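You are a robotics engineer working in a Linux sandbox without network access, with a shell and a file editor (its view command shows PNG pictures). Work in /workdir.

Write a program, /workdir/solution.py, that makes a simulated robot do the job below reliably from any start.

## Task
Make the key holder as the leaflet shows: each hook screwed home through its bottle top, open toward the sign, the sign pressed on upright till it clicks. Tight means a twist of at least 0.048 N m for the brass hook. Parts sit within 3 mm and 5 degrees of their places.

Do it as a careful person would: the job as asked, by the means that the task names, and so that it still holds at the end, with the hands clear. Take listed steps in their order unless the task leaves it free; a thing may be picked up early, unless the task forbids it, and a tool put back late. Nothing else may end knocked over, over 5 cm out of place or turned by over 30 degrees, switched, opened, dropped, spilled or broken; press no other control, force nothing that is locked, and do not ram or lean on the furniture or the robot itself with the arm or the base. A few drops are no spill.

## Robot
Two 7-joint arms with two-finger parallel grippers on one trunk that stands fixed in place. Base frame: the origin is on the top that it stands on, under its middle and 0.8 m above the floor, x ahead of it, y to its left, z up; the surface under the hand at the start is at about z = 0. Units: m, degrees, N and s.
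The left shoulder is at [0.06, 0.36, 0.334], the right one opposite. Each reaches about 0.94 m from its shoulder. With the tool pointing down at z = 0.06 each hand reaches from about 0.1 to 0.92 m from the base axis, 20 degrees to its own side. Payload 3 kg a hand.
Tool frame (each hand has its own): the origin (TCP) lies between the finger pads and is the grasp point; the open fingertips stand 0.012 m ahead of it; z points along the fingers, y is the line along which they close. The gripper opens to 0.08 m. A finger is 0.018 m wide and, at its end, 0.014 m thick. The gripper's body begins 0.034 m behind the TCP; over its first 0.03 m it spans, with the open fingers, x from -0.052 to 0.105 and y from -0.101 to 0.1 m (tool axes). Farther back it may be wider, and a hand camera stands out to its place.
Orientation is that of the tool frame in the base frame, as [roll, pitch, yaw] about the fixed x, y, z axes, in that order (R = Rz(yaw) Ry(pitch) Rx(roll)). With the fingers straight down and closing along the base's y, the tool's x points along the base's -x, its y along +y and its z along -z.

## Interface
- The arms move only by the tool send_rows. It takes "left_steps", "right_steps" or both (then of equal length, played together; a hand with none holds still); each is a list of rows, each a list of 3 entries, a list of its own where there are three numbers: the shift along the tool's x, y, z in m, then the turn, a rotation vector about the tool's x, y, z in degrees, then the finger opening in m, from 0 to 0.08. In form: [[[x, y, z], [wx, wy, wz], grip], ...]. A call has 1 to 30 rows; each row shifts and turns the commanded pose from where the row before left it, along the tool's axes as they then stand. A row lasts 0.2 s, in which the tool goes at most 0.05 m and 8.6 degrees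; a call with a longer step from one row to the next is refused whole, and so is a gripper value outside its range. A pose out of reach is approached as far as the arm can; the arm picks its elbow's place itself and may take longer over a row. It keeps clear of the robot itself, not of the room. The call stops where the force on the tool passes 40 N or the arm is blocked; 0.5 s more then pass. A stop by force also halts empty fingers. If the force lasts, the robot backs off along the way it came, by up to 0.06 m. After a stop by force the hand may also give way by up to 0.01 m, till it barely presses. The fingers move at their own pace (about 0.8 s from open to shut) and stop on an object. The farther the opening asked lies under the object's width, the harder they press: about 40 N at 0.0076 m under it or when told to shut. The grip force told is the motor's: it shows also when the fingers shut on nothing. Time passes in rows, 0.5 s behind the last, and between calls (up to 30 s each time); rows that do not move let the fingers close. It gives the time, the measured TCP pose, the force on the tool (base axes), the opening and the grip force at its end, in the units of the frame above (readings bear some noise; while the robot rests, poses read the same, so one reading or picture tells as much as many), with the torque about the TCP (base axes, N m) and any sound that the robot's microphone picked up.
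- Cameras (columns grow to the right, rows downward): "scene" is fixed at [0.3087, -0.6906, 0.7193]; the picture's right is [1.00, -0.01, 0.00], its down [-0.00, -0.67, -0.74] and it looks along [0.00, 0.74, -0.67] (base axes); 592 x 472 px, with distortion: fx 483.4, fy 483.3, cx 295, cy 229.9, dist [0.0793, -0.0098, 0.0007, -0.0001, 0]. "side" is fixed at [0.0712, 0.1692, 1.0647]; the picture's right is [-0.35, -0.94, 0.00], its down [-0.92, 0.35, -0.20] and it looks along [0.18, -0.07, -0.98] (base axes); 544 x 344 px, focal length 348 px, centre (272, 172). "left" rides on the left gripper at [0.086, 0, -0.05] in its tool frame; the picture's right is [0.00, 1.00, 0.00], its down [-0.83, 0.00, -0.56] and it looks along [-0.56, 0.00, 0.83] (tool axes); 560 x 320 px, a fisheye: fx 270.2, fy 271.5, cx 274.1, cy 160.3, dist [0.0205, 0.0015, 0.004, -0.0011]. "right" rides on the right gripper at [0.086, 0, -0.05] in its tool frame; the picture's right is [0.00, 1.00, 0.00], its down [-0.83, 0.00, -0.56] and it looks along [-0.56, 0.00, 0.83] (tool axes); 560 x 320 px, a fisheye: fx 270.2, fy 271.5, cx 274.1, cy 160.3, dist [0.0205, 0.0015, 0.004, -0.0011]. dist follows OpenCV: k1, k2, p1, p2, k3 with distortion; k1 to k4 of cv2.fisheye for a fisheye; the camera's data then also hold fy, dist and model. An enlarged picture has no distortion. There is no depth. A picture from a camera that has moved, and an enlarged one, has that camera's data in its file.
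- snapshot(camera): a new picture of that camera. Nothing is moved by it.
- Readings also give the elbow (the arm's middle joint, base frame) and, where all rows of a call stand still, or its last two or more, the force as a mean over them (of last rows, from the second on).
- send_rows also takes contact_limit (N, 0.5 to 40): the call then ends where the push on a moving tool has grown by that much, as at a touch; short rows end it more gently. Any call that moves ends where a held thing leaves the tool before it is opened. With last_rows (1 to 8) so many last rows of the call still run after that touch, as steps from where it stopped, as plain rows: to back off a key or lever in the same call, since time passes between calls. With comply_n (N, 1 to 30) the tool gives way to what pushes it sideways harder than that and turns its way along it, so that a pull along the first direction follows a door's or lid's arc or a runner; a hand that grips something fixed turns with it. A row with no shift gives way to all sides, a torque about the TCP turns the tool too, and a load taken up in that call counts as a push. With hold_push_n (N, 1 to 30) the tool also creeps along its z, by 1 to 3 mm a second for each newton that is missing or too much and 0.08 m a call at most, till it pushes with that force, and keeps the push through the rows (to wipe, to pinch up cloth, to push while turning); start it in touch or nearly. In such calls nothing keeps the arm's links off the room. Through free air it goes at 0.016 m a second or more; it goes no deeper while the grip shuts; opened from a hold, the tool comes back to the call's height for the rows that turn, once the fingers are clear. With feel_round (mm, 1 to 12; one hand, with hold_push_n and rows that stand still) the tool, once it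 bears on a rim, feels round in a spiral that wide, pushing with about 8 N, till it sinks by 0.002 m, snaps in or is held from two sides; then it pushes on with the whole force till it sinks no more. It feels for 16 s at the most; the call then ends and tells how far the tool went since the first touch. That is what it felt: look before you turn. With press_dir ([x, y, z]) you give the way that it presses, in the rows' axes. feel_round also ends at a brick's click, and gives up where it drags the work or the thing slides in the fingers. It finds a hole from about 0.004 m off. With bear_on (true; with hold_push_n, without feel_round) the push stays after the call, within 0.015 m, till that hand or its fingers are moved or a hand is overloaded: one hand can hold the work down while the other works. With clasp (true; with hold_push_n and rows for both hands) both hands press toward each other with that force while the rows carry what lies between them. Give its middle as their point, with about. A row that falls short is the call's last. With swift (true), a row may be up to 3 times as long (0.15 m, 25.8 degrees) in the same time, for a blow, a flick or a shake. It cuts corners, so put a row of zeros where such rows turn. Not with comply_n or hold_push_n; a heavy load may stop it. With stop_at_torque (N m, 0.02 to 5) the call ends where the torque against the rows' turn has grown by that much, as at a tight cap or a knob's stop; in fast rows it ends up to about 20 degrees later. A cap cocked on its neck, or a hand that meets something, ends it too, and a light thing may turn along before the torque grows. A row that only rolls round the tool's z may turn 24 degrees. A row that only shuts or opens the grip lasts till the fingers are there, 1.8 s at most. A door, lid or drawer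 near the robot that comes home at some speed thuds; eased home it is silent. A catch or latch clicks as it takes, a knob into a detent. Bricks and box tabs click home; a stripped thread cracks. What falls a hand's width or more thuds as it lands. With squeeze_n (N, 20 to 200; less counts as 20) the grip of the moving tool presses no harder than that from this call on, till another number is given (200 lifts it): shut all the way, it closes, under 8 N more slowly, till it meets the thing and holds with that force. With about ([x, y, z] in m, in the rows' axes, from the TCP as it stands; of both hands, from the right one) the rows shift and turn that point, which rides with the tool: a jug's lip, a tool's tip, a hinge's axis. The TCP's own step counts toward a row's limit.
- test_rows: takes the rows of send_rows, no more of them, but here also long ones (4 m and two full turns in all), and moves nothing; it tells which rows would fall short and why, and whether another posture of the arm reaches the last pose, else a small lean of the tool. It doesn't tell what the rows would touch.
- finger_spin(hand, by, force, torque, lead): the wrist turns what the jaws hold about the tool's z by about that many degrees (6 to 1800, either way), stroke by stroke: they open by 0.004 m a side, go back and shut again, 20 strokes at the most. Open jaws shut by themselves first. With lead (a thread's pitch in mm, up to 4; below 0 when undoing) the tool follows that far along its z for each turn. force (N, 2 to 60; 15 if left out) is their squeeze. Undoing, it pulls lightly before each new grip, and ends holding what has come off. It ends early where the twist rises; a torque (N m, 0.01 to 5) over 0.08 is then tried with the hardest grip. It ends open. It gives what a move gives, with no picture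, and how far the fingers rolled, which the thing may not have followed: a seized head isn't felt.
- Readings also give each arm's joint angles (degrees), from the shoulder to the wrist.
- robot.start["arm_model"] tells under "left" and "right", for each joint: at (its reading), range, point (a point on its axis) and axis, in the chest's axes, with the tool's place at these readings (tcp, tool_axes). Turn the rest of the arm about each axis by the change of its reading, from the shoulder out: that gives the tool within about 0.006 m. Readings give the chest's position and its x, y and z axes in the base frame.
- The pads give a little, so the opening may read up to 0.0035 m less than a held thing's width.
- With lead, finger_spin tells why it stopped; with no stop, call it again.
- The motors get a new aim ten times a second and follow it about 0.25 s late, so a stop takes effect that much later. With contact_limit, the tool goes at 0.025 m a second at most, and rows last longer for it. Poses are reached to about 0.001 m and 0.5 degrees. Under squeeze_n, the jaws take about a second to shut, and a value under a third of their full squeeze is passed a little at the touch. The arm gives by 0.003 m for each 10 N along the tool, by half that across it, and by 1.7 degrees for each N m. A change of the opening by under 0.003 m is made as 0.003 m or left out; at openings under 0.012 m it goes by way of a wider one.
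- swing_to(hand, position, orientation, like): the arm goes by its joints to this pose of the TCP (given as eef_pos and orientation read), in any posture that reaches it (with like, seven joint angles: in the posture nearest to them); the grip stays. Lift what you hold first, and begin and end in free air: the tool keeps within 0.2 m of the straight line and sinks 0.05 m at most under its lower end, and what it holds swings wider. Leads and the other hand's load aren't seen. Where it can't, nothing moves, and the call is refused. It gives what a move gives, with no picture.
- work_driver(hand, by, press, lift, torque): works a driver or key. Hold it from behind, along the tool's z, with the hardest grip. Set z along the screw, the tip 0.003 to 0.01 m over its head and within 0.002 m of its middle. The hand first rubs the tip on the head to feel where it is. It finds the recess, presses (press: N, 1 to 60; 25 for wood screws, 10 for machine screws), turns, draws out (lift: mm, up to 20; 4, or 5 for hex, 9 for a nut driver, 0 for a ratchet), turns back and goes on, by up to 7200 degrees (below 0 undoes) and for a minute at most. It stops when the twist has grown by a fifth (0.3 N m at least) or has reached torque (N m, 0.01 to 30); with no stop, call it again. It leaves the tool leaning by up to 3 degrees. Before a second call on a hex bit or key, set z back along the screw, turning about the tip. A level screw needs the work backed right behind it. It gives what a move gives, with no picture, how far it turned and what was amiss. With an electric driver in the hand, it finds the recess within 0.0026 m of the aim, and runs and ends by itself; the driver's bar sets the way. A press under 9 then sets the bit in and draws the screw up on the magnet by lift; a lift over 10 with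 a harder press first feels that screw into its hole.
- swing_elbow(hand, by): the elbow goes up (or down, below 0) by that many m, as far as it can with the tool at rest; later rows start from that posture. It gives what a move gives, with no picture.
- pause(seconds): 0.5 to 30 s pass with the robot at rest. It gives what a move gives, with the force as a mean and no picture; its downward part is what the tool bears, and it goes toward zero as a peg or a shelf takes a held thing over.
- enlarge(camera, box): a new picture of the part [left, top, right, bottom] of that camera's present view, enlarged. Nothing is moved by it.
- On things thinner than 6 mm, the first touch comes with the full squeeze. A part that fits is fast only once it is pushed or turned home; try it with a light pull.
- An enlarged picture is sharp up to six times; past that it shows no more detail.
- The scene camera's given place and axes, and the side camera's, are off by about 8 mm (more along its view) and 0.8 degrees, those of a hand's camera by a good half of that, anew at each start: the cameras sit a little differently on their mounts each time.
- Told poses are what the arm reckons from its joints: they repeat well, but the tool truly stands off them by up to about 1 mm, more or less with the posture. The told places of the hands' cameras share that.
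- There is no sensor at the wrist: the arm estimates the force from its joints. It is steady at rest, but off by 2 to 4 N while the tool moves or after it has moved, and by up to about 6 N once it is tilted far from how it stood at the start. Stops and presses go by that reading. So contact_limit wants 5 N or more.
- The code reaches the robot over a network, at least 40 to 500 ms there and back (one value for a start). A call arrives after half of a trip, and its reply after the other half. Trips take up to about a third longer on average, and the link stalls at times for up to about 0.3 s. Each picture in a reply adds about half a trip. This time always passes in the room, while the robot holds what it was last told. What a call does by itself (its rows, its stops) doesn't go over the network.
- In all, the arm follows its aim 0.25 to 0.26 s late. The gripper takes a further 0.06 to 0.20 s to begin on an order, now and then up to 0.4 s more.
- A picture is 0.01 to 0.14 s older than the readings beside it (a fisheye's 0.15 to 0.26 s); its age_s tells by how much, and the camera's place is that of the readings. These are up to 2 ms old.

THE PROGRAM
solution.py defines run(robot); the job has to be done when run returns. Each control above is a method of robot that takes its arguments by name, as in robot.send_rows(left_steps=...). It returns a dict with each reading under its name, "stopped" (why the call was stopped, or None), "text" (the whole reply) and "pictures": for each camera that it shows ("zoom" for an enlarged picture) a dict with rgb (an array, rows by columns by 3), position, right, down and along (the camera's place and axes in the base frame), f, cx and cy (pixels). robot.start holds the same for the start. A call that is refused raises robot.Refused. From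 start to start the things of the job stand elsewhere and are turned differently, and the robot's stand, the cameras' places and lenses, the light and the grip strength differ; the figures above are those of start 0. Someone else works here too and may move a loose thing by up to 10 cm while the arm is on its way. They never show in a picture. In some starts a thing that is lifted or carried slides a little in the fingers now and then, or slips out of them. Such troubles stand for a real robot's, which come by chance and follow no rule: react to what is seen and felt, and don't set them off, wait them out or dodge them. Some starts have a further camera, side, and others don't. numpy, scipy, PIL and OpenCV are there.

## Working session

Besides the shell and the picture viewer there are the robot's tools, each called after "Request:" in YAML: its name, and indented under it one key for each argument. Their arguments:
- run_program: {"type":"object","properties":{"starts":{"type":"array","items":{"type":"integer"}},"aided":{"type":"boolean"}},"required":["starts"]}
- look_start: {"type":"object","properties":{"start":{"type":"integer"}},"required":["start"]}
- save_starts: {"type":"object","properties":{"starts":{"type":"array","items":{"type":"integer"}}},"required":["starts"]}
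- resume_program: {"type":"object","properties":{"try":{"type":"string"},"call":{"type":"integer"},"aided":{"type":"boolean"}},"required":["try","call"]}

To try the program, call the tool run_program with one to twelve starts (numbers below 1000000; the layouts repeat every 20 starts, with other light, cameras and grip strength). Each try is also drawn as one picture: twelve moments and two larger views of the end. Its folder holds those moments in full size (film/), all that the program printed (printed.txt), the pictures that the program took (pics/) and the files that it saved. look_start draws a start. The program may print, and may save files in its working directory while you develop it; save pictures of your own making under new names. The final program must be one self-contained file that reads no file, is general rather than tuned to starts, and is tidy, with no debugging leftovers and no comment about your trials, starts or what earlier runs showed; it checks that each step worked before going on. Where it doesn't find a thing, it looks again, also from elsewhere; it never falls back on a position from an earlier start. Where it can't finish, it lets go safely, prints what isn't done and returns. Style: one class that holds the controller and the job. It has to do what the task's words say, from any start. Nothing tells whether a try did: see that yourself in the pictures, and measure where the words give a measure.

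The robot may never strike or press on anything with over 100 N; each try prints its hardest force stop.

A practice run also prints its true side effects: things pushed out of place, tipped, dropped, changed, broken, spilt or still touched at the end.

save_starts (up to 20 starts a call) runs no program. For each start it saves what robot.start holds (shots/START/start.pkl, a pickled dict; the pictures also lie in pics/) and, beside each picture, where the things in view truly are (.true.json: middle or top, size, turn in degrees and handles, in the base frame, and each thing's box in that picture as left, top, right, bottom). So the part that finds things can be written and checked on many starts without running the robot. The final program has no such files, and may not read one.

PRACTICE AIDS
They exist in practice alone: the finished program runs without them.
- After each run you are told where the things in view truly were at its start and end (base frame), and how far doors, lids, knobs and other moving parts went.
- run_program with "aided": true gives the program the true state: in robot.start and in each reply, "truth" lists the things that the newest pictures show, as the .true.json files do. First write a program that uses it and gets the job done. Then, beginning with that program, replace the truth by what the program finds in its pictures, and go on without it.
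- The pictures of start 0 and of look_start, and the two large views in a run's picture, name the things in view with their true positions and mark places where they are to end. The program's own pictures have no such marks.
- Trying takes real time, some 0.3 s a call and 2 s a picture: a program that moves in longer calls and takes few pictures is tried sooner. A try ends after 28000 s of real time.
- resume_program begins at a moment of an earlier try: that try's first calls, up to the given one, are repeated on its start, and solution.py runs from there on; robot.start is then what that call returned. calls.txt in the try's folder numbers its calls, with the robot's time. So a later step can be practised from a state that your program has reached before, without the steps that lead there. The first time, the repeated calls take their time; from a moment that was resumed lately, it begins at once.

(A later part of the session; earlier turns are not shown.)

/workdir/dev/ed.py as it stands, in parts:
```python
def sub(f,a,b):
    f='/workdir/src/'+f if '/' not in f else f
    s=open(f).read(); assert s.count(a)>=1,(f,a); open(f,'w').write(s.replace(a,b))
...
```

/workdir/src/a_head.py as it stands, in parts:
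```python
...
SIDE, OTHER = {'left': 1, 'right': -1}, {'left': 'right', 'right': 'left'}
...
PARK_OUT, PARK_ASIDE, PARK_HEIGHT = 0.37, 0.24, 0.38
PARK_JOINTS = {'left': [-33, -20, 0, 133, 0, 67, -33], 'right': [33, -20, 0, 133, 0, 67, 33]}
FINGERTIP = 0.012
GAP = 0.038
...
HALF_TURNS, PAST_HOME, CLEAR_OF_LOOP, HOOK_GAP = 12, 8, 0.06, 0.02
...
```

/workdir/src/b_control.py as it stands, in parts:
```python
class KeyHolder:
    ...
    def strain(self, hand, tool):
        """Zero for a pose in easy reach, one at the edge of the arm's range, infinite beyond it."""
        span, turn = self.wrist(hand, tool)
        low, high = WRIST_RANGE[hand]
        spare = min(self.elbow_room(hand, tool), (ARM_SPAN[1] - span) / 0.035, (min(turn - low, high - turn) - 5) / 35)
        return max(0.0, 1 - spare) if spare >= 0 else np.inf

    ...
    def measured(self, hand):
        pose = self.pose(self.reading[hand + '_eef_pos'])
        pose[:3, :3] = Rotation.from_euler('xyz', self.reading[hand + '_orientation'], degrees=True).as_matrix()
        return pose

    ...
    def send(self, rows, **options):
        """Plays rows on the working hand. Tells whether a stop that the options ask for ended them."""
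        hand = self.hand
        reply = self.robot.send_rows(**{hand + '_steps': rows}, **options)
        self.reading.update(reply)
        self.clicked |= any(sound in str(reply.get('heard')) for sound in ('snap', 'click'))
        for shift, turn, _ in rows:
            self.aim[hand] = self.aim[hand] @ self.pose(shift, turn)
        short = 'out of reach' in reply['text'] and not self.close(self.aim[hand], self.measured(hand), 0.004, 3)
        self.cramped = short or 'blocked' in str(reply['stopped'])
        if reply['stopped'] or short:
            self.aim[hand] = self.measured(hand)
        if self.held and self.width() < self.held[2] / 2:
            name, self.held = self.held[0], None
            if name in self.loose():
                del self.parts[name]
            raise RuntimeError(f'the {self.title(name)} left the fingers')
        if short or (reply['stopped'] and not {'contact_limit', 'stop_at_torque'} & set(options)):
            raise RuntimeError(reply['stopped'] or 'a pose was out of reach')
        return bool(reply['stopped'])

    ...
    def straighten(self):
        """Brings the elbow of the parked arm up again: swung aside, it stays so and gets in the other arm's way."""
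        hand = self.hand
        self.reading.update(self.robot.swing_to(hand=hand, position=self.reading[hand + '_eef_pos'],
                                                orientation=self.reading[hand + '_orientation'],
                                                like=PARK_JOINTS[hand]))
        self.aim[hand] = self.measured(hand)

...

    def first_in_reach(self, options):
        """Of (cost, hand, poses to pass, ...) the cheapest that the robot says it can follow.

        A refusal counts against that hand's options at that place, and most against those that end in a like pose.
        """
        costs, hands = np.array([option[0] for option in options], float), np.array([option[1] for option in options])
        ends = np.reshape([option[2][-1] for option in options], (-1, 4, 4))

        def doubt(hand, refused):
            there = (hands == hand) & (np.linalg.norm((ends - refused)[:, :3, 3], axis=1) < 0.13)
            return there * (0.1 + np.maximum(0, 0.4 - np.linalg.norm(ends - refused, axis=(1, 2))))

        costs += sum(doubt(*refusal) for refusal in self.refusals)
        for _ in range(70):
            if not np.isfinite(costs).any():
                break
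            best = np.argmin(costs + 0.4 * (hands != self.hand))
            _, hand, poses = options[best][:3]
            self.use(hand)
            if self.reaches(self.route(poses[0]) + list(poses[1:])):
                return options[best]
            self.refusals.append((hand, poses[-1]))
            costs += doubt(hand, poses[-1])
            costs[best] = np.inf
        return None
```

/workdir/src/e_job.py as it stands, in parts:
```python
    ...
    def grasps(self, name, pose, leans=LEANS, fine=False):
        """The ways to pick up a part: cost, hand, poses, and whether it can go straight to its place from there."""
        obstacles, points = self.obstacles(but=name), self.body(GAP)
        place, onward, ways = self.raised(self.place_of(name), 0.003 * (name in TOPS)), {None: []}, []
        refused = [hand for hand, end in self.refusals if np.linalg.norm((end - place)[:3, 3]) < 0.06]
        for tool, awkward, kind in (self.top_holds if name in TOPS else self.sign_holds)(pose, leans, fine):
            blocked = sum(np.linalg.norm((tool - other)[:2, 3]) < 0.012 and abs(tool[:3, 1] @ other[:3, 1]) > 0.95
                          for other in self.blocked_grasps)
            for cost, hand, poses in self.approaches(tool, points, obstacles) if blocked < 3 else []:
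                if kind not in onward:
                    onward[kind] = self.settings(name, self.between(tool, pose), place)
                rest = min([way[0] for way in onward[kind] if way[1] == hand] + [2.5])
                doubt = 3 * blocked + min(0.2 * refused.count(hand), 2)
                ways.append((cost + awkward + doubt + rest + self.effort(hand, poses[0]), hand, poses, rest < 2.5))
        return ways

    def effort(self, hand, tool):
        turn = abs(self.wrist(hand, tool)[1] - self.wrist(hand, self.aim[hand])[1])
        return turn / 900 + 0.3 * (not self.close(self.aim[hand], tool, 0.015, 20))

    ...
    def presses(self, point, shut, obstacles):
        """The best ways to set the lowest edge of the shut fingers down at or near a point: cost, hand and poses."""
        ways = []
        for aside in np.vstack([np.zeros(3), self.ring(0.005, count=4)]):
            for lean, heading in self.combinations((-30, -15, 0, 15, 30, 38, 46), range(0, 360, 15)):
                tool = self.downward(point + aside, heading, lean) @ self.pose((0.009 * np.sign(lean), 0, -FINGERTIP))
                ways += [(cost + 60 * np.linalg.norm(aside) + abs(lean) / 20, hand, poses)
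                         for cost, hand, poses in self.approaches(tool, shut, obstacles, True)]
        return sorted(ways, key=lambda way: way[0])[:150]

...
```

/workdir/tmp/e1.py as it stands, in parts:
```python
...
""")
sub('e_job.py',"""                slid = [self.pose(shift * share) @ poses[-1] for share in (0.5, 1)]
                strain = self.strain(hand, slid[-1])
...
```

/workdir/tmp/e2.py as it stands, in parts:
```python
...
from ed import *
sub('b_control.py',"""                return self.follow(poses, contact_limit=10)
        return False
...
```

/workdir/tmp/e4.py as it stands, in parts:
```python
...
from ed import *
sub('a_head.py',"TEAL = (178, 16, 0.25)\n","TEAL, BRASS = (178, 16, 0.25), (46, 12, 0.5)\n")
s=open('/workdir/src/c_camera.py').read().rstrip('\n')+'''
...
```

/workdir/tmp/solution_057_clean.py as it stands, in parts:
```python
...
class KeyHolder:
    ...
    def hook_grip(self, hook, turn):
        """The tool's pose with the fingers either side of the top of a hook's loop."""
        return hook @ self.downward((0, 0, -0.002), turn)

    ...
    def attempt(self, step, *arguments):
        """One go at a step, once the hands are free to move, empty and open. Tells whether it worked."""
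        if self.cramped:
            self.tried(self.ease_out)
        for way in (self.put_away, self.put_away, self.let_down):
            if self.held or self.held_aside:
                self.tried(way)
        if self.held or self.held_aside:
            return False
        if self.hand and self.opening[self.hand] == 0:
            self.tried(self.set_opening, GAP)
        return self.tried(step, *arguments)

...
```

```bash
cd /workdir; python3 - <<'E'
import sys; sys.path.insert(0,'dev')
from ed import sub
sub('a_head.py',"PARK_JOINTS = {'left': [-33, -20, 0, 133, 0, 67, -33], 'right': [33, -20, 0, 133, 0, 67, 33]}\n","PARK_JOINTS = [-33, -20, 0, 133, 0, 67, -33]\n")
sub('b_control.py','''                                                orientation=self.reading[hand + '_orientation'],
                                                like=PARK_JOINTS[hand]))
''','''                                                orientation=self.reading[hand + '_orientation'], like=PARK_JOINTS))
''')
sub('b_control.py','''        if reply['stopped'] or short:
            self.aim[hand] = self.measured(hand)
''','''        if self.cramped:
            self.refusals += [(hand, self.aim[hand])] * 3
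        if reply['stopped'] or short:
            self.aim[hand] = self.measured(hand)
''')
sub('b_control.py','''    def first_in_reach(self, options):
''','''    def setbacks(self, place):
        """For each hand, what counts against it for having been refused, or having fallen short, at a place."""
        there = [hand for hand, end in self.refusals if np.linalg.norm((end - place)[:2, 3]) < 0.05]
        return {hand: min(0.2 * there.count(hand), 2.0) for hand in SIDE}

    def first_in_reach(self, options):
''')
sub('e_job.py','''        refused = [hand for hand, end in self.refusals if np.linalg.norm((end - place)[:3, 3]) < 0.06]
''','''        setbacks = self.setbacks(place)
''')
sub('e_job.py','''                doubt = 3 * blocked + min(0.2 * refused.count(hand), 2)
                ways.append((cost + awkward + doubt + rest + self.effort(hand, poses[0]), hand, poses, rest < 2.5))
''','''                ways.append((cost + awkward + 3 * blocked + setbacks[hand] + rest + self.effort(hand, poses[0]),
                             hand, poses, rest < 2.5))
''')
sub('f_hook.py','''        ways = []
        for hand in SIDE:
            for turn in (0, 180):
                stroke = [self.hook_grip(place, turn - angle) for angle in range(-PAST_HOME, 200, 23)]
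                ways.append((max(self.strain(hand, tool) for tool in stroke), hand, turn))
''','''        ways = []
        for hand, setback in self.setbacks(place).items():
            for turn in (0, 180):
                stroke = [self.hook_grip(place, turn - angle) for angle in range(-PAST_HOME, 200, 23)]
                ways.append((max(self.strain(hand, tool) for tool in stroke) + setback, hand, turn))
''')
E
python3 dev/tools.py; awk 'length>120' solution.py; python3 -m pyflakes solution.py 2>&1 | head; diff tmp/solution_057_clean.py solution.py; cp solution.py tmp/solution_063_clean.py; python3 dev/tools.py "VERBOSE=0; HOOKS=[]"
```

```text
python3.13: No module named pyflakes
22a23
> PARK_JOINTS = [-33, -20, 0, 133, 0, 67, -33]
272a274,275
>         if self.cramped:
>             self.refusals += [(hand, self.aim[hand])] * 3
383a387,396
>     def upper_arm_roll(self):
>         return abs(self.reading[self.hand + '_joint angles'][2])
> 
>     def straighten(self):
>         """Brings the elbow of the parked arm up again: swung aside, it stays so and gets in the other arm's way."""
>         hand = self.hand
>         self.reading.update(self.robot.swing_to(hand=hand, position=self.reading[hand + '_eef_pos'],
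>                                                 orientation=self.reading[hand + '_orientation'], like=PARK_JOINTS))
>         self.aim[hand] = self.measured(hand)
> 
387a401,402
>             if self.upper_arm_roll() > 10:
>                 self.tried(self.straighten)
400a416,420
>     def setbacks(self, place):
>         """For each hand, what counts against it for having been refused, or having fallen short, at a place."""
>         there = [hand for hand, end in self.refusals if np.linalg.norm((end - place)[:2, 3]) < 0.05]
>         return {hand: min(0.2 * there.count(hand), 2.0) for hand in SIDE}
> 
1067a1088
>         setbacks = self.setbacks(place)
1075c1096
<                 ways.append((cost + awkward + 3 * blocked + rest + self.effort(hand, poses[0]),
---
>                 ways.append((cost + awkward + 3 * blocked + setbacks[hand] + rest + self.effort(hand, poses[0]),
1385c1406
<         for hand in SIDE:
---
>         for hand, setback in self.setbacks(place).items():
1388c1409
<                 ways.append((max(self.strain(hand, tool) for tool in stroke), hand, turn))
---
>                 ways.append((max(self.strain(hand, tool) for tool in stroke) + setback, hand, turn))
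1758c1779
<         """One go at a step, once the hands are free to move, empty and open. Tells whether it worked."""
---
>         """One go at a step, once the arms are free to move and the hands empty and open. Tells whether it worked."""
1767a1789,1790
>         if self.hand and self.upper_arm_roll() > 35:
>             self.tried(self.park)
```

Request:
run_program:
  starts: [228,236,231,232,230,248,239,238,237,220,252,257]
  aided: false

```text
start 228: the program ran to its end; ended at 409 s after 268 calls; force stops 1, the hardest at 49 N; side effects: none; picture: runs/063_start228/film.png
truly, at the start (base frame, m): drilled red top middle [0.386, 0.192, 0.015], turned 47.0 degrees; drilled orange top middle [0.379, 0.107, 0.015], turned -7.0 degrees; drilled yellow top middle [0.189, 0.252, 0.015], turned 40.0 degrees; drilled green top middle [0.215, 0.158, 0.015], turned 168.0 degrees; drilled blue top middle [0.326, 0.254, 0.015], turned -11.0 degrees; brass hook middle [0.425, 0.06, 0.061], turned -90.0 degrees; brass hook middle [0.425, -0.015, 0.061], turned -90.0 degrees; brass hook middle [0.425, -0.09, 0.061], turned -90.0 degrees; brass hook middle [0.425, -0.165, 0.061], turned -90.0 degrees; brass hook middle [0.425, -0.24, 0.061], turned -90.0 degrees; white sign middle [0.3, -0.405, 0.016], turned 76.0 degrees; key holder leaflet middle [0.688, 0.014, 0.133], turned -98.0 degrees; wooden hanger middle [0.668, 0.549, 0.006], turned -88.0 degrees; key holder board middle [0.33, -0.09, 0.017], turned -90.0 degrees; teal plaque middle [0.295, -0.09, 0.022], turned -90.0 degrees; hanger hook middle [0.784, 0.552, 0.006], turned -88.0 degrees
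truly, at the end (base frame, m): drilled red top middle [0.274, 0.059, 0.029], turned 50.0 degrees; drilled orange top middle [0.274, -0.015, 0.029], turned 7.0 degrees; drilled yellow top middle [0.274, -0.09, 0.029], turned -105.0 degrees; drilled green top middle [0.274, -0.165, 0.029], turned 44.0 degrees; drilled blue top middle [0.274, -0.241, 0.029], turned -43.0 degrees; brass hook middle [0.425, 0.06, 0.061], turned -90.0 degrees; brass hook middle [0.425, -0.015, 0.061], turned -90.0 degrees; brass hook middle [0.425, -0.09, 0.061], turned -90.0 degrees; brass hook middle [0.425, -0.165, 0.061], turned -90.0 degrees; brass hook middle [0.425, -0.24, 0.061], turned -90.0 degrees; white sign middle [0.328, -0.09, 0.034], turned -90.0 degrees; cordless screwdriver middle [0.488, -0.607, 0.13], turned -28.0 degrees; bit holder middle [0.57, -0.651, 0.189], turned to 0.0 degrees (shut 0.0, open 360.0); battery pack middle [0.487, -0.607, 0.03], turned -28.0 degrees; silver top board middle [0.36, 0.545, 0.024], turned -89.0 degrees; orange spray button middle [0.77, -0.57, 0.19], slid to -0.0 (shut 0.0, open 0.003)
truly, parts that move: direction switch slides from 0 (shut) to 8 (open) mm: 0 at the start, 0 to 0 on the way, 0 at the end; bit holder turns from 0 (shut) to 360 (open) degrees: 0 at the start, 0 to 0 on the way, 0 at the end; screwdriver trigger slides from 0 (shut) to 8 (open) mm: -0 at the start, -0 to -0 on the way, -0 at the end; orange spray button slides from 0 (shut) to 3 (open) mm: -0 at the start, -0 to -0 on the way, -0 at the end
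[185] TROUBLE RuntimeError('a pose was out of reach')
The key holder is made.

start 236: the program ran to its end; ended at 429 s after 208 calls; force stops 0; side effects: none; picture: runs/063_start236/film.png
truly, at the start (base frame, m): drilled red top middle [0.434, 0.368, 0.012], turned -177.0 degrees; drilled orange top middle [0.187, 0.043, 0.015], turned 81.0 degrees; drilled yellow top middle [0.202, 0.1, 0.015], turned 160.0 degrees; drilled green top middle [0.196, 0.365, 0.013], turned -147.0 degrees; drilled blue top middle [0.261, 0.316, 0.015], turned 46.0 degrees; brass hook middle [0.425, 0.16, 0.061], turned -90.0 degrees; brass hook middle [0.425, 0.085, 0.061], turned -90.0 degrees; brass hook middle [0.425, 0.01, 0.061], turned -90.0 degrees; brass hook middle [0.425, -0.065, 0.061], turned -90.0 degrees; brass hook middle [0.425, -0.14, 0.061], turned -90.0 degrees; white sign middle [0.323, -0.292, 0.016], turned -151.0 degrees; key holder leaflet middle [0.688, 0.096, 0.133], turned -75.0 degrees; key holder board middle [0.33, 0.01, 0.017], turned -90.0 degrees; teal plaque middle [0.295, 0.01, 0.022], turned -90.0 degrees; cordless screwdriver middle [0.488, -0.507, 0.13], turned -28.0 degrees; direction switch middle [0.483, -0.509, 0.16], slid to 0.0 (shut 0.0, open 0.008)
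truly, at the end (base frame, m): drilled red top middle [0.272, 0.16, 0.029], turned -116.0 degrees; drilled orange top middle [0.272, 0.086, 0.029], turned 95.0 degrees; drilled yellow top middle [0.272, 0.011, 0.029], turned 145.0 degrees; drilled green top middle [0.273, -0.065, 0.029], turned -123.0 degrees; drilled blue top middle [0.273, -0.14, 0.029], turned 15.0 degrees; brass hook middle [0.425, 0.16, 0.061], turned -90.0 degrees; brass hook middle [0.425, 0.085, 0.061], turned -90.0 degrees; brass hook middle [0.425, 0.01, 0.061], turned -90.0 degrees; brass hook middle [0.425, -0.065, 0.061], turned -90.0 degrees; brass hook middle [0.425, -0.14, 0.061], turned -90.0 degrees; white sign middle [0.327, 0.01, 0.034], turned -90.0 degrees; bit holder middle [0.57, -0.551, 0.189], turned to 0.0 degrees (shut 0.0, open 360.0); direction switch middle [0.483, -0.509, 0.16], slid to 0.0 (shut 0.0, open 0.008); cordless screwdriver middle [0.488, -0.507, 0.13], turned -28.0 degrees; silver top board middle [0.36, 0.645, 0.024], turned -89.0 degrees; battery pack middle [0.487, -0.507, 0.03], turned -28.0 degrees
truly, parts that move: direction switch slides from 0 (shut) to 8 (open) mm: 0 at the start, 0 to 0 on the way, 0 at the end; bit holder turns from 0 (shut) to 360 (open) degrees: 0 at the start, 0 to 0 on the way, 0 at the end; screwdriver trigger slides from 0 (shut) to 8 (open) mm: -0 at the start, -0 to -0 on the way, -0 at the end; orange spray button slides from 0 (shut) to 3 (open) mm: -0 at the start, -0 to -0 on the way, -0 at the end
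The key holder is made.

start 231: the program ran to its end; ended at 526 s after 285 calls; force stops 0; side effects: none; picture: runs/063_start231/film.png
truly, at the start (base frame, m): drilled red top middle [0.308, 0.219, 0.015], turned -88.0 degrees; drilled orange top middle [0.397, 0.212, 0.015], turned -74.0 degrees; drilled yellow top middle [0.284, 0.319, 0.011], turned -94.0 degrees; drilled green top middle [0.462, 0.276, 0.015], turned -148.0 degrees; drilled blue top middle [0.339, 0.27, 0.015], turned -134.0 degrees; brass hook middle [0.425, 0.11, 0.061], turned -90.0 degrees; brass hook middle [0.425, 0.035, 0.061], turned -90.0 degrees; brass hook middle [0.425, -0.04, 0.061], turned -90.0 degrees; brass hook middle [0.425, -0.115, 0.061], turned -90.0 degrees; brass hook middle [0.425, -0.19, 0.061], turned -90.0 degrees; white sign middle [0.209, -0.084, 0.016], turned -89.0 degrees; key holder leaflet middle [0.651, 0.139, 0.133], turned -98.0 degrees; silver top board middle [0.36, 0.595, 0.024], turned -88.0 degrees; key holder board middle [0.33, -0.04, 0.017], turned -90.0 degrees; teal plaque middle [0.295, -0.04, 0.022], turned -90.0 degrees
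truly, at the end (base frame, m): drilled red top middle [0.273, 0.111, 0.029], turned -88.0 degrees; drilled orange top middle [0.274, 0.036, 0.029], turned -73.0 degrees; drilled yellow top middle [0.273, -0.039, 0.029], turned -169.0 degrees; drilled green top middle [0.273, -0.114, 0.029], turned 153.0 degrees; drilled blue top middle [0.273, -0.189, 0.029], turned -174.0 degrees; brass hook middle [0.425, 0.11, 0.061], turned -90.0 degrees; brass hook middle [0.425, 0.035, 0.061], turned -90.0 degrees; brass hook middle [0.425, -0.04, 0.061], turned -90.0 degrees; brass hook middle [0.425, -0.115, 0.061], turned -90.0 degrees; brass hook middle [0.425, -0.19, 0.061], turned -90.0 degrees; white sign middle [0.327, -0.04, 0.034], turned -90.0 degrees; direction switch middle [0.483, -0.559, 0.16], slid to 0.0 (shut 0.0, open 0.008); bit holder middle [0.57, -0.601, 0.189], turned to 0.0 degrees (shut 0.0, open 360.0); cordless screwdriver middle [0.488, -0.557, 0.13], turned -28.0 degrees; screwdriver trigger middle [0.498, -0.562, 0.14], slid to -0.0 (shut 0.0, open 0.008); battery pack middle [0.487, -0.557, 0.03], turned -28.0 degrees
truly, parts that move: screwdriver trigger slides from 0 (shut) to 8 (open) mm: -0 at the start, -0 to -0 on the way, -0 at the end; direction switch slides from 0 (shut) to 8 (open) mm: 0 at the start, 0 to 0 on the way, 0 at the end; bit holder turns from 0 (shut) to 360 (open) degrees: 0 at the start, 0 to 0 on the way, 0 at the end
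The key holder is made.

start 232: the program ran to its end; ended at 455 s after 238 calls; force stops 0; side effects: none; picture: runs/063_start232/film.png
truly, at the start (base frame, m): drilled red top middle [0.178, 0.154, 0.012], turned 173.0 degrees; drilled orange top middle [0.18, 0.317, 0.013], turned 6.0 degrees; drilled yellow top middle [0.424, 0.321, 0.015], turned 55.0 degrees; drilled green top middle [0.398, 0.243, 0.015], turned 60.0 degrees; drilled blue top middle [0.241, 0.33, 0.015], turned 132.0 degrees; brass hook middle [0.425, 0.16, 0.061], turned -90.0 degrees; brass hook middle [0.425, 0.085, 0.061], turned -90.0 degrees; brass hook middle [0.425, 0.01, 0.061], turned -90.0 degrees; brass hook middle [0.425, -0.065, 0.061], turned -90.0 degrees; brass hook middle [0.425, -0.14, 0.061], turned -90.0 degrees; white sign middle [0.3, -0.349, 0.013], turned -179.0 degrees; wooden hanger middle [0.668, 0.649, 0.006], turned -88.0 degrees; silver top board middle [0.36, 0.645, 0.024], turned -89.0 degrees; key holder leaflet middle [0.614, 0.116, 0.133], turned -90.0 degrees; hanger hook middle [0.785, 0.652, 0.006], turned -88.0 degrees; key holder board middle [0.33, 0.01, 0.017], turned -90.0 degrees
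truly, at the end (base frame, m): drilled red top middle [0.274, 0.158, 0.029], turned 145.0 degrees; drilled orange top middle [0.273, 0.084, 0.029], turned 127.0 degrees; drilled yellow top middle [0.273, 0.009, 0.029], turned 10.0 degrees; drilled green top middle [0.273, -0.065, 0.029], turned 15.0 degrees; drilled blue top middle [0.273, -0.141, 0.029], turned 42.0 degrees; brass hook middle [0.425, 0.16, 0.061], turned -90.0 degrees; brass hook middle [0.425, 0.085, 0.061], turned -90.0 degrees; brass hook middle [0.425, 0.01, 0.061], turned -90.0 degrees; brass hook middle [0.425, -0.065, 0.061], turned -90.0 degrees; brass hook middle [0.425, -0.14, 0.061], turned -90.0 degrees; white sign middle [0.328, 0.009, 0.034], turned -90.0 degrees; bit holder middle [0.57, -0.551, 0.189], turned to 0.0 degrees (shut 0.0, open 360.0); direction switch middle [0.483, -0.509, 0.16], slid to 0.0 (shut 0.0, open 0.008); cordless screwdriver middle [0.488, -0.507, 0.13], turned -28.0 degrees; silver top board middle [0.36, 0.645, 0.024], turned -89.0 degrees; battery pack middle [0.487, -0.507, 0.03], turned -28.0 degrees
truly, parts that move: direction switch slides from 0 (shut) to 8 (open) mm: 0 at the start, 0 to 0 on the way, 0 at the end; screwdriver trigger slides from 0 (shut) to 8 (open) mm: -0 at the start, -0 to -0 on the way, -0 at the end; bit holder turns from 0 (shut) to 360 (open) degrees: 0 at the start, 0 to 0 on the way, 0 at the end
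The key holder is made.

start 230: the program ran to its end; ended at 429 s after 246 calls; force stops 0; side effects: none; picture: runs/063_start230/film.png
truly, at the start (base frame, m): drilled red top middle [0.341, 0.252, 0.015], turned -13.0 degrees; drilled orange top middle [0.178, 0.269, 0.012], turned -21.0 degrees; drilled yellow top middle [0.291, 0.347, 0.015], turned 123.0 degrees; drilled green top middle [0.207, 0.326, 0.015], turned 36.0 degrees; drilled blue top middle [0.48, 0.346, 0.013], turned -145.0 degrees; brass hook middle [0.425, 0.16, 0.061], turned -90.0 degrees; brass hook middle [0.425, 0.085, 0.061], turned -90.0 degrees; brass hook middle [0.425, 0.01, 0.061], turned -90.0 degrees; brass hook middle [0.425, -0.065, 0.061], turned -90.0 degrees; brass hook middle [0.425, -0.14, 0.061], turned -90.0 degrees; white sign middle [0.257, -0.33, 0.016], turned 22.0 degrees; key holder leaflet middle [0.691, 0.184, 0.133], turned -80.0 degrees; silver top board middle [0.36, 0.645, 0.024], turned -88.0 degrees; orange spray button middle [0.77, -0.47, 0.19], slid to -0.0 (shut 0.0, open 0.003); key holder board middle [0.33, 0.01, 0.017], turned -90.0 degrees
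truly, at the end (base frame, m): drilled red top middle [0.273, 0.159, 0.029], turned -14.0 degrees; drilled orange top middle [0.273, 0.085, 0.029], turned 90.0 degrees; drilled yellow top middle [0.274, 0.01, 0.029], turned 108.0 degrees; drilled green top middle [0.274, -0.066, 0.029], turned 7.0 degrees; drilled blue top middle [0.273, -0.14, 0.029], turned 164.0 degrees; brass hook middle [0.425, 0.16, 0.061], turned -90.0 degrees; brass hook middle [0.425, 0.085, 0.061], turned -90.0 degrees; brass hook middle [0.425, 0.01, 0.061], turned -90.0 degrees; brass hook middle [0.425, -0.065, 0.061], turned -90.0 degrees; brass hook middle [0.425, -0.14, 0.061], turned -90.0 degrees; white sign middle [0.327, 0.01, 0.034], turned -90.0 degrees; bit holder middle [0.57, -0.551, 0.189], turned to 0.0 degrees (shut 0.0, open 360.0); direction switch middle [0.483, -0.509, 0.16], slid to 0.0 (shut 0.0, open 0.008); cordless screwdriver middle [0.488, -0.507, 0.13], turned -28.0 degrees; screwdriver trigger middle [0.498, -0.512, 0.14], slid to -0.0 (shut 0.0, open 0.008); silver top board middle [0.36, 0.645, 0.024], turned -88.0 degrees
truly, parts that move: orange spray button slides from 0 (shut) to 3 (open) mm: -0 at the start, -0 to -0 on the way, -0 at the end; bit holder turns from 0 (shut) to 360 (open) degrees: 0 at the start, 0 to 0 on the way, 0 at the end; direction switch slides from 0 (shut) to 8 (open) mm: 0 at the start, 0 to 0 on the way, 0 at the end; screwdriver trigger slides from 0 (shut) to 8 (open) mm: -0 at the start, -0 to -0 on the way, -0 at the end
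[133] TROUBLE RuntimeError('a pose was out of reach')
The key holder is made.

start 248: the program ran to its end; ended at 354 s after 244 calls; force stops 0; side effects: none; picture: runs/063_start248/film.png
truly, at the start (base frame, m): drilled red top middle [0.386, 0.192, 0.015], turned 47.0 degrees; drilled orange top middle [0.379, 0.107, 0.015], turned -7.0 degrees; drilled yellow top middle [0.189, 0.252, 0.015], turned 40.0 degrees; drilled green top middle [0.215, 0.158, 0.015], turned 168.0 degrees; drilled blue top middle [0.326, 0.254, 0.015], turned -11.0 degrees; brass hook middle [0.425, 0.06, 0.061], turned -90.0 degrees; brass hook middle [0.425, -0.015, 0.061], turned -90.0 degrees; brass hook middle [0.425, -0.09, 0.061], turned -90.0 degrees; brass hook middle [0.425, -0.165, 0.061], turned -90.0 degrees; brass hook middle [0.425, -0.24, 0.061], turned -90.0 degrees; white sign middle [0.3, -0.405, 0.016], turned 76.0 degrees; key holder leaflet middle [0.688, 0.014, 0.133], turned -98.0 degrees; key holder board middle [0.33, -0.09, 0.017], turned -90.0 degrees; teal plaque middle [0.295, -0.09, 0.022], turned -90.0 degrees; cordless screwdriver middle [0.488, -0.607, 0.13], turned -28.0 degrees; screwdriver trigger middle [0.498, -0.612, 0.14], slid to -0.0 (shut 0.0, open 0.008)
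truly, at the end (base frame, m): drilled red top middle [0.273, 0.06, 0.029], turned 47.0 degrees; drilled orange top middle [0.272, -0.014, 0.029], turned 9.0 degrees; drilled yellow top middle [0.274, -0.089, 0.029], turned -95.0 degrees; drilled green top middle [0.273, -0.164, 0.029], turned 138.0 degrees; drilled blue top middle [0.273, -0.238, 0.029], turned -56.0 degrees; brass hook middle [0.425, 0.06, 0.061], turned -90.0 degrees; brass hook middle [0.425, -0.015, 0.061], turned -90.0 degrees; brass hook middle [0.425, -0.09, 0.061], turned -90.0 degrees; brass hook middle [0.425, -0.165, 0.061], turned -90.0 degrees; brass hook middle [0.425, -0.24, 0.061], turned -90.0 degrees; white sign middle [0.327, -0.089, 0.034], turned -90.0 degrees; cordless screwdriver middle [0.488, -0.607, 0.13], turned -28.0 degrees; bit holder middle [0.57, -0.651, 0.189], turned to 0.0 degrees (shut 0.0, open 360.0); battery pack middle [0.487, -0.607, 0.03], turned -28.0 degrees; silver top board middle [0.36, 0.545, 0.024], turned -89.0 degrees; orange spray button middle [0.77, -0.57, 0.19], slid to -0.0 (shut 0.0, open 0.003)
truly, parts that move: screwdriver trigger slides from 0 (shut) to 8 (open) mm: -0 at the start, -0 to -0 on the way, -0 at the end; orange spray button slides from 0 (shut) to 3 (open) mm: -0 at the start, -0 to -0 on the way, -0 at the end; direction switch slides from 0 (shut) to 8 (open) mm: 0 at the start, 0 to 0 on the way, 0 at the end; bit holder turns from 0 (shut) to 360 (open) degrees: 0 at the start, 0 to 0 on the way, 0 at the end
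The key holder is made.

start 239: the program ran to its end; ended at 366 s after 229 calls; force stops 0; side effects: none; picture: runs/063_start239/film.png
truly, at the start (base frame, m): drilled red top middle [0.41, 0.415, 0.013], turned -41.0 degrees; drilled orange top middle [0.199, 0.183, 0.015], turned 46.0 degrees; drilled yellow top middle [0.201, 0.298, 0.015], turned -39.0 degrees; drilled green top middle [0.26, 0.415, 0.013], turned 8.0 degrees; drilled blue top middle [0.357, 0.418, 0.012], turned 87.0 degrees; brass hook middle [0.425, 0.21, 0.061], turned -90.0 degrees; brass hook middle [0.425, 0.135, 0.061], turned -90.0 degrees; brass hook middle [0.425, 0.06, 0.061], turned -90.0 degrees; brass hook middle [0.425, -0.015, 0.061], turned -90.0 degrees; brass hook middle [0.425, -0.09, 0.061], turned -90.0 degrees; white sign middle [0.253, -0.192, 0.016], turned 149.0 degrees; key holder leaflet middle [0.694, 0.189, 0.133], turned -88.0 degrees; key holder board middle [0.33, 0.06, 0.017], turned -90.0 degrees; teal plaque middle [0.295, 0.06, 0.022], turned -90.0 degrees; silver top board middle [0.36, 0.695, 0.024], turned -89.0 degrees; wooden hanger middle [0.668, 0.699, 0.006], turned -88.0 degrees
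truly, at the end (base frame, m): drilled red top middle [0.273, 0.209, 0.029], turned -65.0 degrees; drilled orange top middle [0.273, 0.134, 0.029], turned 32.0 degrees; drilled yellow top middle [0.273, 0.059, 0.029], turned -63.0 degrees; drilled green top middle [0.273, -0.015, 0.029], turned -64.0 degrees; drilled blue top middle [0.273, -0.09, 0.029], turned -18.0 degrees; brass hook middle [0.425, 0.21, 0.061], turned -90.0 degrees; brass hook middle [0.425, 0.135, 0.061], turned -90.0 degrees; brass hook middle [0.425, 0.06, 0.061], turned -90.0 degrees; brass hook middle [0.425, -0.015, 0.061], turned -90.0 degrees; brass hook middle [0.425, -0.09, 0.061], turned -90.0 degrees; white sign middle [0.327, 0.06, 0.034], turned -90.0 degrees; bit holder middle [0.57, -0.501, 0.189], turned to 0.0 degrees (shut 0.0, open 360.0); direction switch middle [0.483, -0.459, 0.16], slid to 0.0 (shut 0.0, open 0.008); cordless screwdriver middle [0.488, -0.457, 0.13], turned -28.0 degrees; screwdriver trigger middle [0.498, -0.462, 0.14], slid to -0.0 (shut 0.0, open 0.008); silver top board middle [0.36, 0.695, 0.024], turned -89.0 degrees
truly, parts that move: bit holder turns from 0 (shut) to 360 (open) degrees: 0 at the start, 0 to 0 on the way, 0 at the end; direction switch slides from 0 (shut) to 8 (open) mm: 0 at the start, 0 to 0 on the way, 0 at the end; screwdriver trigger slides from 0 (shut) to 8 (open) mm: -0 at the start, -0 to -0 on the way, -0 at the end
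The key holder is made.

start 238: the program ran to its end; ended at 426 s after 241 calls; force stops 0; side effects: none; picture: runs/063_start238/film.png
truly, at the start (base frame, m): drilled red top middle [0.445, 0.391, 0.015], turned -171.0 degrees; drilled orange top middle [0.193, 0.386, 0.015], turned -62.0 degrees; drilled yellow top middle [0.413, 0.315, 0.015], turned -90.0 degrees; drilled green top middle [0.332, 0.356, 0.015], turned 98.0 degrees; drilled blue top middle [0.18, 0.194, 0.013], turned 151.0 degrees; brass hook middle [0.425, 0.21, 0.061], turned -90.0 degrees; brass hook middle [0.425, 0.135, 0.061], turned -90.0 degrees; brass hook middle [0.425, 0.06, 0.061], turned -90.0 degrees; brass hook middle [0.425, -0.015, 0.061], turned -90.0 degrees; brass hook middle [0.425, -0.09, 0.061], turned -90.0 degrees; white sign middle [0.323, -0.186, 0.016], turned 165.0 degrees; key holder leaflet middle [0.71, 0.142, 0.133], turned -71.0 degrees; silver top board middle [0.36, 0.695, 0.024], turned -89.0 degrees; key holder board middle [0.33, 0.06, 0.017], turned -90.0 degrees; wooden hanger middle [0.668, 0.699, 0.006], turned -88.0 degrees; teal plaque middle [0.295, 0.06, 0.022], turned -90.0 degrees
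truly, at the end (base frame, m): drilled red top middle [0.273, 0.209, 0.029], turned -171.0 degrees; drilled orange top middle [0.273, 0.136, 0.029], turned -61.0 degrees; drilled yellow top middle [0.273, 0.061, 0.029], turned -134.0 degrees; drilled green top middle [0.273, -0.015, 0.029], turned 82.0 degrees; drilled blue top middle [0.272, -0.089, 0.029], turned 125.0 degrees; brass hook middle [0.425, 0.21, 0.061], turned -90.0 degrees; brass hook middle [0.425, 0.135, 0.061], turned -90.0 degrees; brass hook middle [0.425, 0.06, 0.061], turned -90.0 degrees; brass hook middle [0.425, -0.015, 0.061], turned -90.0 degrees; brass hook middle [0.425, -0.09, 0.061], turned -90.0 degrees; white sign middle [0.327, 0.06, 0.034], turned -90.0 degrees; bit holder middle [0.57, -0.501, 0.189], turned to 0.0 degrees (shut 0.0, open 360.0); direction switch middle [0.483, -0.459, 0.16], slid to 0.0 (shut 0.0, open 0.008); cordless screwdriver middle [0.488, -0.457, 0.13], turned -28.0 degrees; screwdriver trigger middle [0.498, -0.462, 0.14], slid to -0.0 (shut 0.0, open 0.008); sponge middle [0.475, -0.65, 0.016]
truly, parts that move: bit holder turns from 0 (shut) to 360 (open) degrees: 0 at the start, 0 to 0 on the way, 0 at the end; direction switch slides from 0 (shut) to 8 (open) mm: 0 at the start, 0 to 0 on the way, 0 at the end; screwdriver trigger slides from 0 (shut) to 8 (open) mm: -0 at the start, -0 to -0 on the way, -0 at the end
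The key holder is made.

start 237: the program ran to its end; ended at 383 s after 240 calls; force stops 0; side effects: none; picture: runs/063_start237/film.png
truly, at the start (base frame, m): drilled red top middle [0.331, 0.234, 0.015], turned -12.0 degrees; drilled orange top middle [0.266, 0.174, 0.015], turned 178.0 degrees; drilled yellow top middle [0.201, -0.02, 0.015], turned -109.0 degrees; drilled green top middle [0.18, 0.041, 0.013], turned -106.0 degrees; drilled blue top middle [0.188, 0.21, 0.015], turned 165.0 degrees; brass hook middle [0.425, 0.06, 0.061], turned -90.0 degrees; brass hook middle [0.425, -0.015, 0.061], turned -90.0 degrees; brass hook middle [0.425, -0.09, 0.061], turned -90.0 degrees; brass hook middle [0.425, -0.165, 0.061], turned -90.0 degrees; brass hook middle [0.425, -0.24, 0.061], turned -90.0 degrees; white sign middle [0.41, -0.348, 0.016], turned -112.0 degrees; key holder leaflet middle [0.71, -0.001, 0.133], turned -96.0 degrees; cordless screwdriver middle [0.488, -0.607, 0.13], turned -28.0 degrees; direction switch middle [0.483, -0.609, 0.16], slid to 0.0 (shut 0.0, open 0.008); orange spray button middle [0.77, -0.57, 0.19], slid to -0.0 (shut 0.0, open 0.003); key holder board middle [0.33, -0.09, 0.017], turned -90.0 degrees
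truly, at the end (base frame, m): drilled red top middle [0.274, 0.06, 0.029], turned -10.0 degrees; drilled orange top middle [0.274, -0.015, 0.029], turned 162.0 degrees; drilled yellow top middle [0.274, -0.09, 0.029], turned -124.0 degrees; drilled green top middle [0.273, -0.164, 0.029], turned -106.0 degrees; drilled blue top middle [0.274, -0.239, 0.029], turned 120.0 degrees; brass hook middle [0.425, 0.06, 0.061], turned -90.0 degrees; brass hook middle [0.425, -0.015, 0.061], turned -90.0 degrees; brass hook middle [0.425, -0.09, 0.061], turned -90.0 degrees; brass hook middle [0.425, -0.165, 0.061], turned -90.0 degrees; brass hook middle [0.425, -0.24, 0.061], turned -90.0 degrees; white sign middle [0.328, -0.09, 0.034], turned -90.0 degrees; cordless screwdriver middle [0.488, -0.607, 0.13], turned -28.0 degrees; bit holder middle [0.57, -0.651, 0.189], turned to 0.0 degrees (shut 0.0, open 360.0); silver top board middle [0.36, 0.545, 0.024], turned -89.0 degrees; battery pack middle [0.487, -0.607, 0.03], turned -28.0 degrees; orange spray button middle [0.77, -0.57, 0.19], slid to -0.0 (shut 0.0, open 0.003)
truly, parts that move: direction switch slides from 0 (shut) to 8 (open) mm: 0 at the start, 0 to 0 on the way, 0 at the end; orange spray button slides from 0 (shut) to 3 (open) mm: -0 at the start, -0 to -0 on the way, -0 at the end; bit holder turns from 0 (shut) to 360 (open) degrees: 0 at the start, 0 to 0 on the way, 0 at the end; screwdriver trigger slides from 0 (shut) to 8 (open) mm: -0 at the start, -0 to -0 on the way, -0 at the end
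The key holder is made.

start 220: the program ran to its end; ended at 313 s after 193 calls; force stops 0; side effects: none; picture: runs/063_start220/film.png
truly, at the start (base frame, m): drilled red top middle [0.417, 0.331, 0.015], turned 70.0 degrees; drilled orange top middle [0.335, 0.367, 0.012], turned -54.0 degrees; drilled yellow top middle [0.199, 0.3, 0.015], turned -75.0 degrees; drilled green top middle [0.202, 0.217, 0.015], turned 52.0 degrees; drilled blue top middle [0.329, 0.286, 0.015], turned 120.0 degrees; brass hook middle [0.425, 0.16, 0.061], turned -90.0 degrees; brass hook middle [0.425, 0.085, 0.061], turned -90.0 degrees; brass hook middle [0.425, 0.01, 0.061], turned -90.0 degrees; brass hook middle [0.425, -0.065, 0.061], turned -90.0 degrees; brass hook middle [0.425, -0.14, 0.061], turned -90.0 degrees; white sign middle [0.27, -0.3, 0.016], turned -152.0 degrees; key holder board middle [0.33, 0.01, 0.017], turned -90.0 degrees; key holder leaflet middle [0.661, 0.158, 0.133], turned -78.0 degrees; teal plaque middle [0.295, 0.01, 0.022], turned -90.0 degrees; cordless screwdriver middle [0.488, -0.507, 0.13], turned -28.0 degrees; direction switch middle [0.483, -0.509, 0.16], slid to 0.0 (shut 0.0, open 0.008)
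truly, at the end (base frame, m): drilled red top middle [0.274, 0.16, 0.029], turned 69.0 degrees; drilled orange top middle [0.273, 0.085, 0.029], turned -147.0 degrees; drilled yellow top middle [0.274, 0.01, 0.029], turned -90.0 degrees; drilled green top middle [0.274, -0.065, 0.029], turned 37.0 degrees; drilled blue top middle [0.274, -0.14, 0.029], turned 105.0 degrees; brass hook middle [0.425, 0.16, 0.061], turned -90.0 degrees; brass hook middle [0.425, 0.085, 0.061], turned -90.0 degrees; brass hook middle [0.425, 0.01, 0.061], turned -90.0 degrees; brass hook middle [0.425, -0.065, 0.061], turned -90.0 degrees; brass hook middle [0.425, -0.14, 0.061], turned -90.0 degrees; white sign middle [0.327, 0.01, 0.034], turned -90.0 degrees; bit holder middle [0.57, -0.551, 0.189], turned to 0.0 degrees (shut 0.0, open 360.0); direction switch middle [0.483, -0.509, 0.16], slid to 0.0 (shut 0.0, open 0.008); cordless screwdriver middle [0.488, -0.507, 0.13], turned -28.0 degrees; silver top board middle [0.36, 0.645, 0.024], turned -89.0 degrees; battery pack middle [0.487, -0.507, 0.03], turned -28.0 degrees
truly, parts that move: direction switch slides from 0 (shut) to 8 (open) mm: 0 at the start, 0 to 0 on the way, 0 at the end; bit holder turns from 0 (shut) to 360 (open) degrees: 0 at the start, 0 to 0 on the way, 0 at the end; screwdriver trigger slides from 0 (shut) to 8 (open) mm: -0 at the start, -0 to -0 on the way, -0 at the end
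The key holder is made.

start 252: the program ran to its end; ended at 593 s after 318 calls; force stops 0; side effects: none; picture: runs/063_start252/film.png
truly, at the start (base frame, m): drilled red top middle [0.178, 0.154, 0.012], turned 173.0 degrees; drilled orange top middle [0.18, 0.317, 0.013], turned 6.0 degrees; drilled yellow top middle [0.424, 0.321, 0.015], turned 55.0 degrees; drilled green top middle [0.398, 0.243, 0.015], turned 60.0 degrees; drilled blue top middle [0.241, 0.33, 0.015], turned 132.0 degrees; brass hook middle [0.425, 0.16, 0.061], turned -90.0 degrees; brass hook middle [0.425, 0.085, 0.061], turned -90.0 degrees; brass hook middle [0.425, 0.01, 0.061], turned -90.0 degrees; brass hook middle [0.425, -0.065, 0.061], turned -90.0 degrees; brass hook middle [0.425, -0.14, 0.061], turned -90.0 degrees; white sign middle [0.3, -0.349, 0.013], turned -179.0 degrees; key holder leaflet middle [0.614, 0.116, 0.133], turned -90.0 degrees; key holder board middle [0.33, 0.01, 0.017], turned -90.0 degrees; teal plaque middle [0.295, 0.01, 0.022], turned -90.0 degrees; cordless screwdriver middle [0.488, -0.507, 0.13], turned -28.0 degrees; orange spray button middle [0.77, -0.47, 0.19], slid to -0.0 (shut 0.0, open 0.003)
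truly, at the end (base frame, m): drilled red top middle [0.274, 0.16, 0.029], turned 142.0 degrees; drilled orange top middle [0.274, 0.085, 0.029], turned -105.0 degrees; drilled yellow top middle [0.274, 0.01, 0.029], turned 11.0 degrees; drilled green top middle [0.273, -0.066, 0.029], turned 14.0 degrees; drilled blue top middle [0.273, -0.14, 0.029], turned 103.0 degrees; brass hook middle [0.425, 0.16, 0.061], turned -90.0 degrees; brass hook middle [0.425, 0.085, 0.061], turned -90.0 degrees; brass hook middle [0.425, 0.01, 0.061], turned -90.0 degrees; brass hook middle [0.425, -0.065, 0.061], turned -90.0 degrees; brass hook middle [0.425, -0.14, 0.061], turned -90.0 degrees; white sign middle [0.327, 0.01, 0.034], turned -90.0 degrees; bit holder middle [0.57, -0.551, 0.189], turned to 0.0 degrees (shut 0.0, open 360.0); direction switch middle [0.483, -0.509, 0.16], slid to 0.0 (shut 0.0, open 0.008); cordless screwdriver middle [0.488, -0.507, 0.13], turned -28.0 degrees; screwdriver trigger middle [0.498, -0.512, 0.14], slid to -0.0 (shut 0.0, open 0.008); silver top board middle [0.36, 0.645, 0.024], turned -89.0 degrees
truly, parts that move: orange spray button slides from 0 (shut) to 3 (open) mm: -0 at the start, -0 to -0 on the way, -0 at the end; bit holder turns from 0 (shut) to 360 (open) degrees: 0 at the start, 0 to 0 on the way, 0 at the end; direction switch slides from 0 (shut) to 8 (open) mm: 0 at the start, 0 to 0 on the way, 0 at the end; screwdriver trigger slides from 0 (shut) to 8 (open) mm: -0 at the start, -0 to -0 on the way, -0 at the end
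The key holder is made.

start 257: the program ran to its end; ended at 423 s after 265 calls; force stops 0; side effects: none; picture: runs/063_start257/film.png
truly, at the start (base frame, m): drilled red top middle [0.331, 0.234, 0.015], turned -12.0 degrees; drilled orange top middle [0.266, 0.174, 0.015], turned 178.0 degrees; drilled yellow top middle [0.201, -0.02, 0.015], turned -109.0 degrees; drilled green top middle [0.18, 0.041, 0.013], turned -106.0 degrees; drilled blue top middle [0.188, 0.21, 0.015], turned 165.0 degrees; brass hook middle [0.425, 0.06, 0.061], turned -90.0 degrees; brass hook middle [0.425, -0.015, 0.061], turned -90.0 degrees; brass hook middle [0.425, -0.09, 0.061], turned -90.0 degrees; brass hook middle [0.425, -0.165, 0.061], turned -90.0 degrees; brass hook middle [0.425, -0.24, 0.061], turned -90.0 degrees; white sign middle [0.41, -0.348, 0.016], turned -112.0 degrees; orange spray button middle [0.77, -0.57, 0.19], slid to -0.0 (shut 0.0, open 0.003); key holder leaflet middle [0.71, -0.001, 0.133], turned -96.0 degrees; cordless screwdriver middle [0.488, -0.607, 0.13], turned -28.0 degrees; direction switch middle [0.483, -0.609, 0.16], slid to 0.0 (shut 0.0, open 0.008); bit holder middle [0.57, -0.651, 0.189], turned to 0.0 degrees (shut 0.0, open 360.0)
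truly, at the end (base frame, m): drilled red top middle [0.274, 0.06, 0.029], turned -13.0 degrees; drilled orange top middle [0.274, -0.015, 0.029], turned 179.0 degrees; drilled yellow top middle [0.273, -0.091, 0.029], turned -124.0 degrees; drilled green top middle [0.274, -0.165, 0.029], turned -150.0 degrees; drilled blue top middle [0.274, -0.241, 0.029], turned 120.0 degrees; brass hook middle [0.425, 0.06, 0.061], turned -90.0 degrees; brass hook middle [0.425, -0.015, 0.061], turned -90.0 degrees; brass hook middle [0.425, -0.09, 0.061], turned -90.0 degrees; brass hook middle [0.425, -0.165, 0.061], turned -90.0 degrees; brass hook middle [0.425, -0.24, 0.061], turned -90.0 degrees; white sign middle [0.328, -0.09, 0.034], turned -90.0 degrees; cordless screwdriver middle [0.488, -0.607, 0.13], turned -28.0 degrees; bit holder middle [0.57, -0.651, 0.189], turned to 0.0 degrees (shut 0.0, open 360.0); battery pack middle [0.487, -0.607, 0.03], turned -28.0 degrees; silver top board middle [0.36, 0.545, 0.024], turned -89.0 degrees; orange spray button middle [0.77, -0.57, 0.19], slid to -0.0 (shut 0.0, open 0.003)
truly, parts that move: orange spray button slides from 0 (shut) to 3 (open) mm: -0 at the start, -0 to -0 on the way, -0 at the end; direction switch slides from 0 (shut) to 8 (open) mm: 0 at the start, 0 to 0 on the way, 0 at the end; bit holder turns from 0 (shut) to 360 (open) degrees: 0 at the start, 0 to 0 on the way, 0 at the end; screwdriver trigger slides from 0 (shut) to 8 (open) mm: -0 at the start, -0 to -0 on the way, -0 at the end
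[105] TROUBLE RuntimeError('the fingers missed the orange top')
The key holder is made.
```

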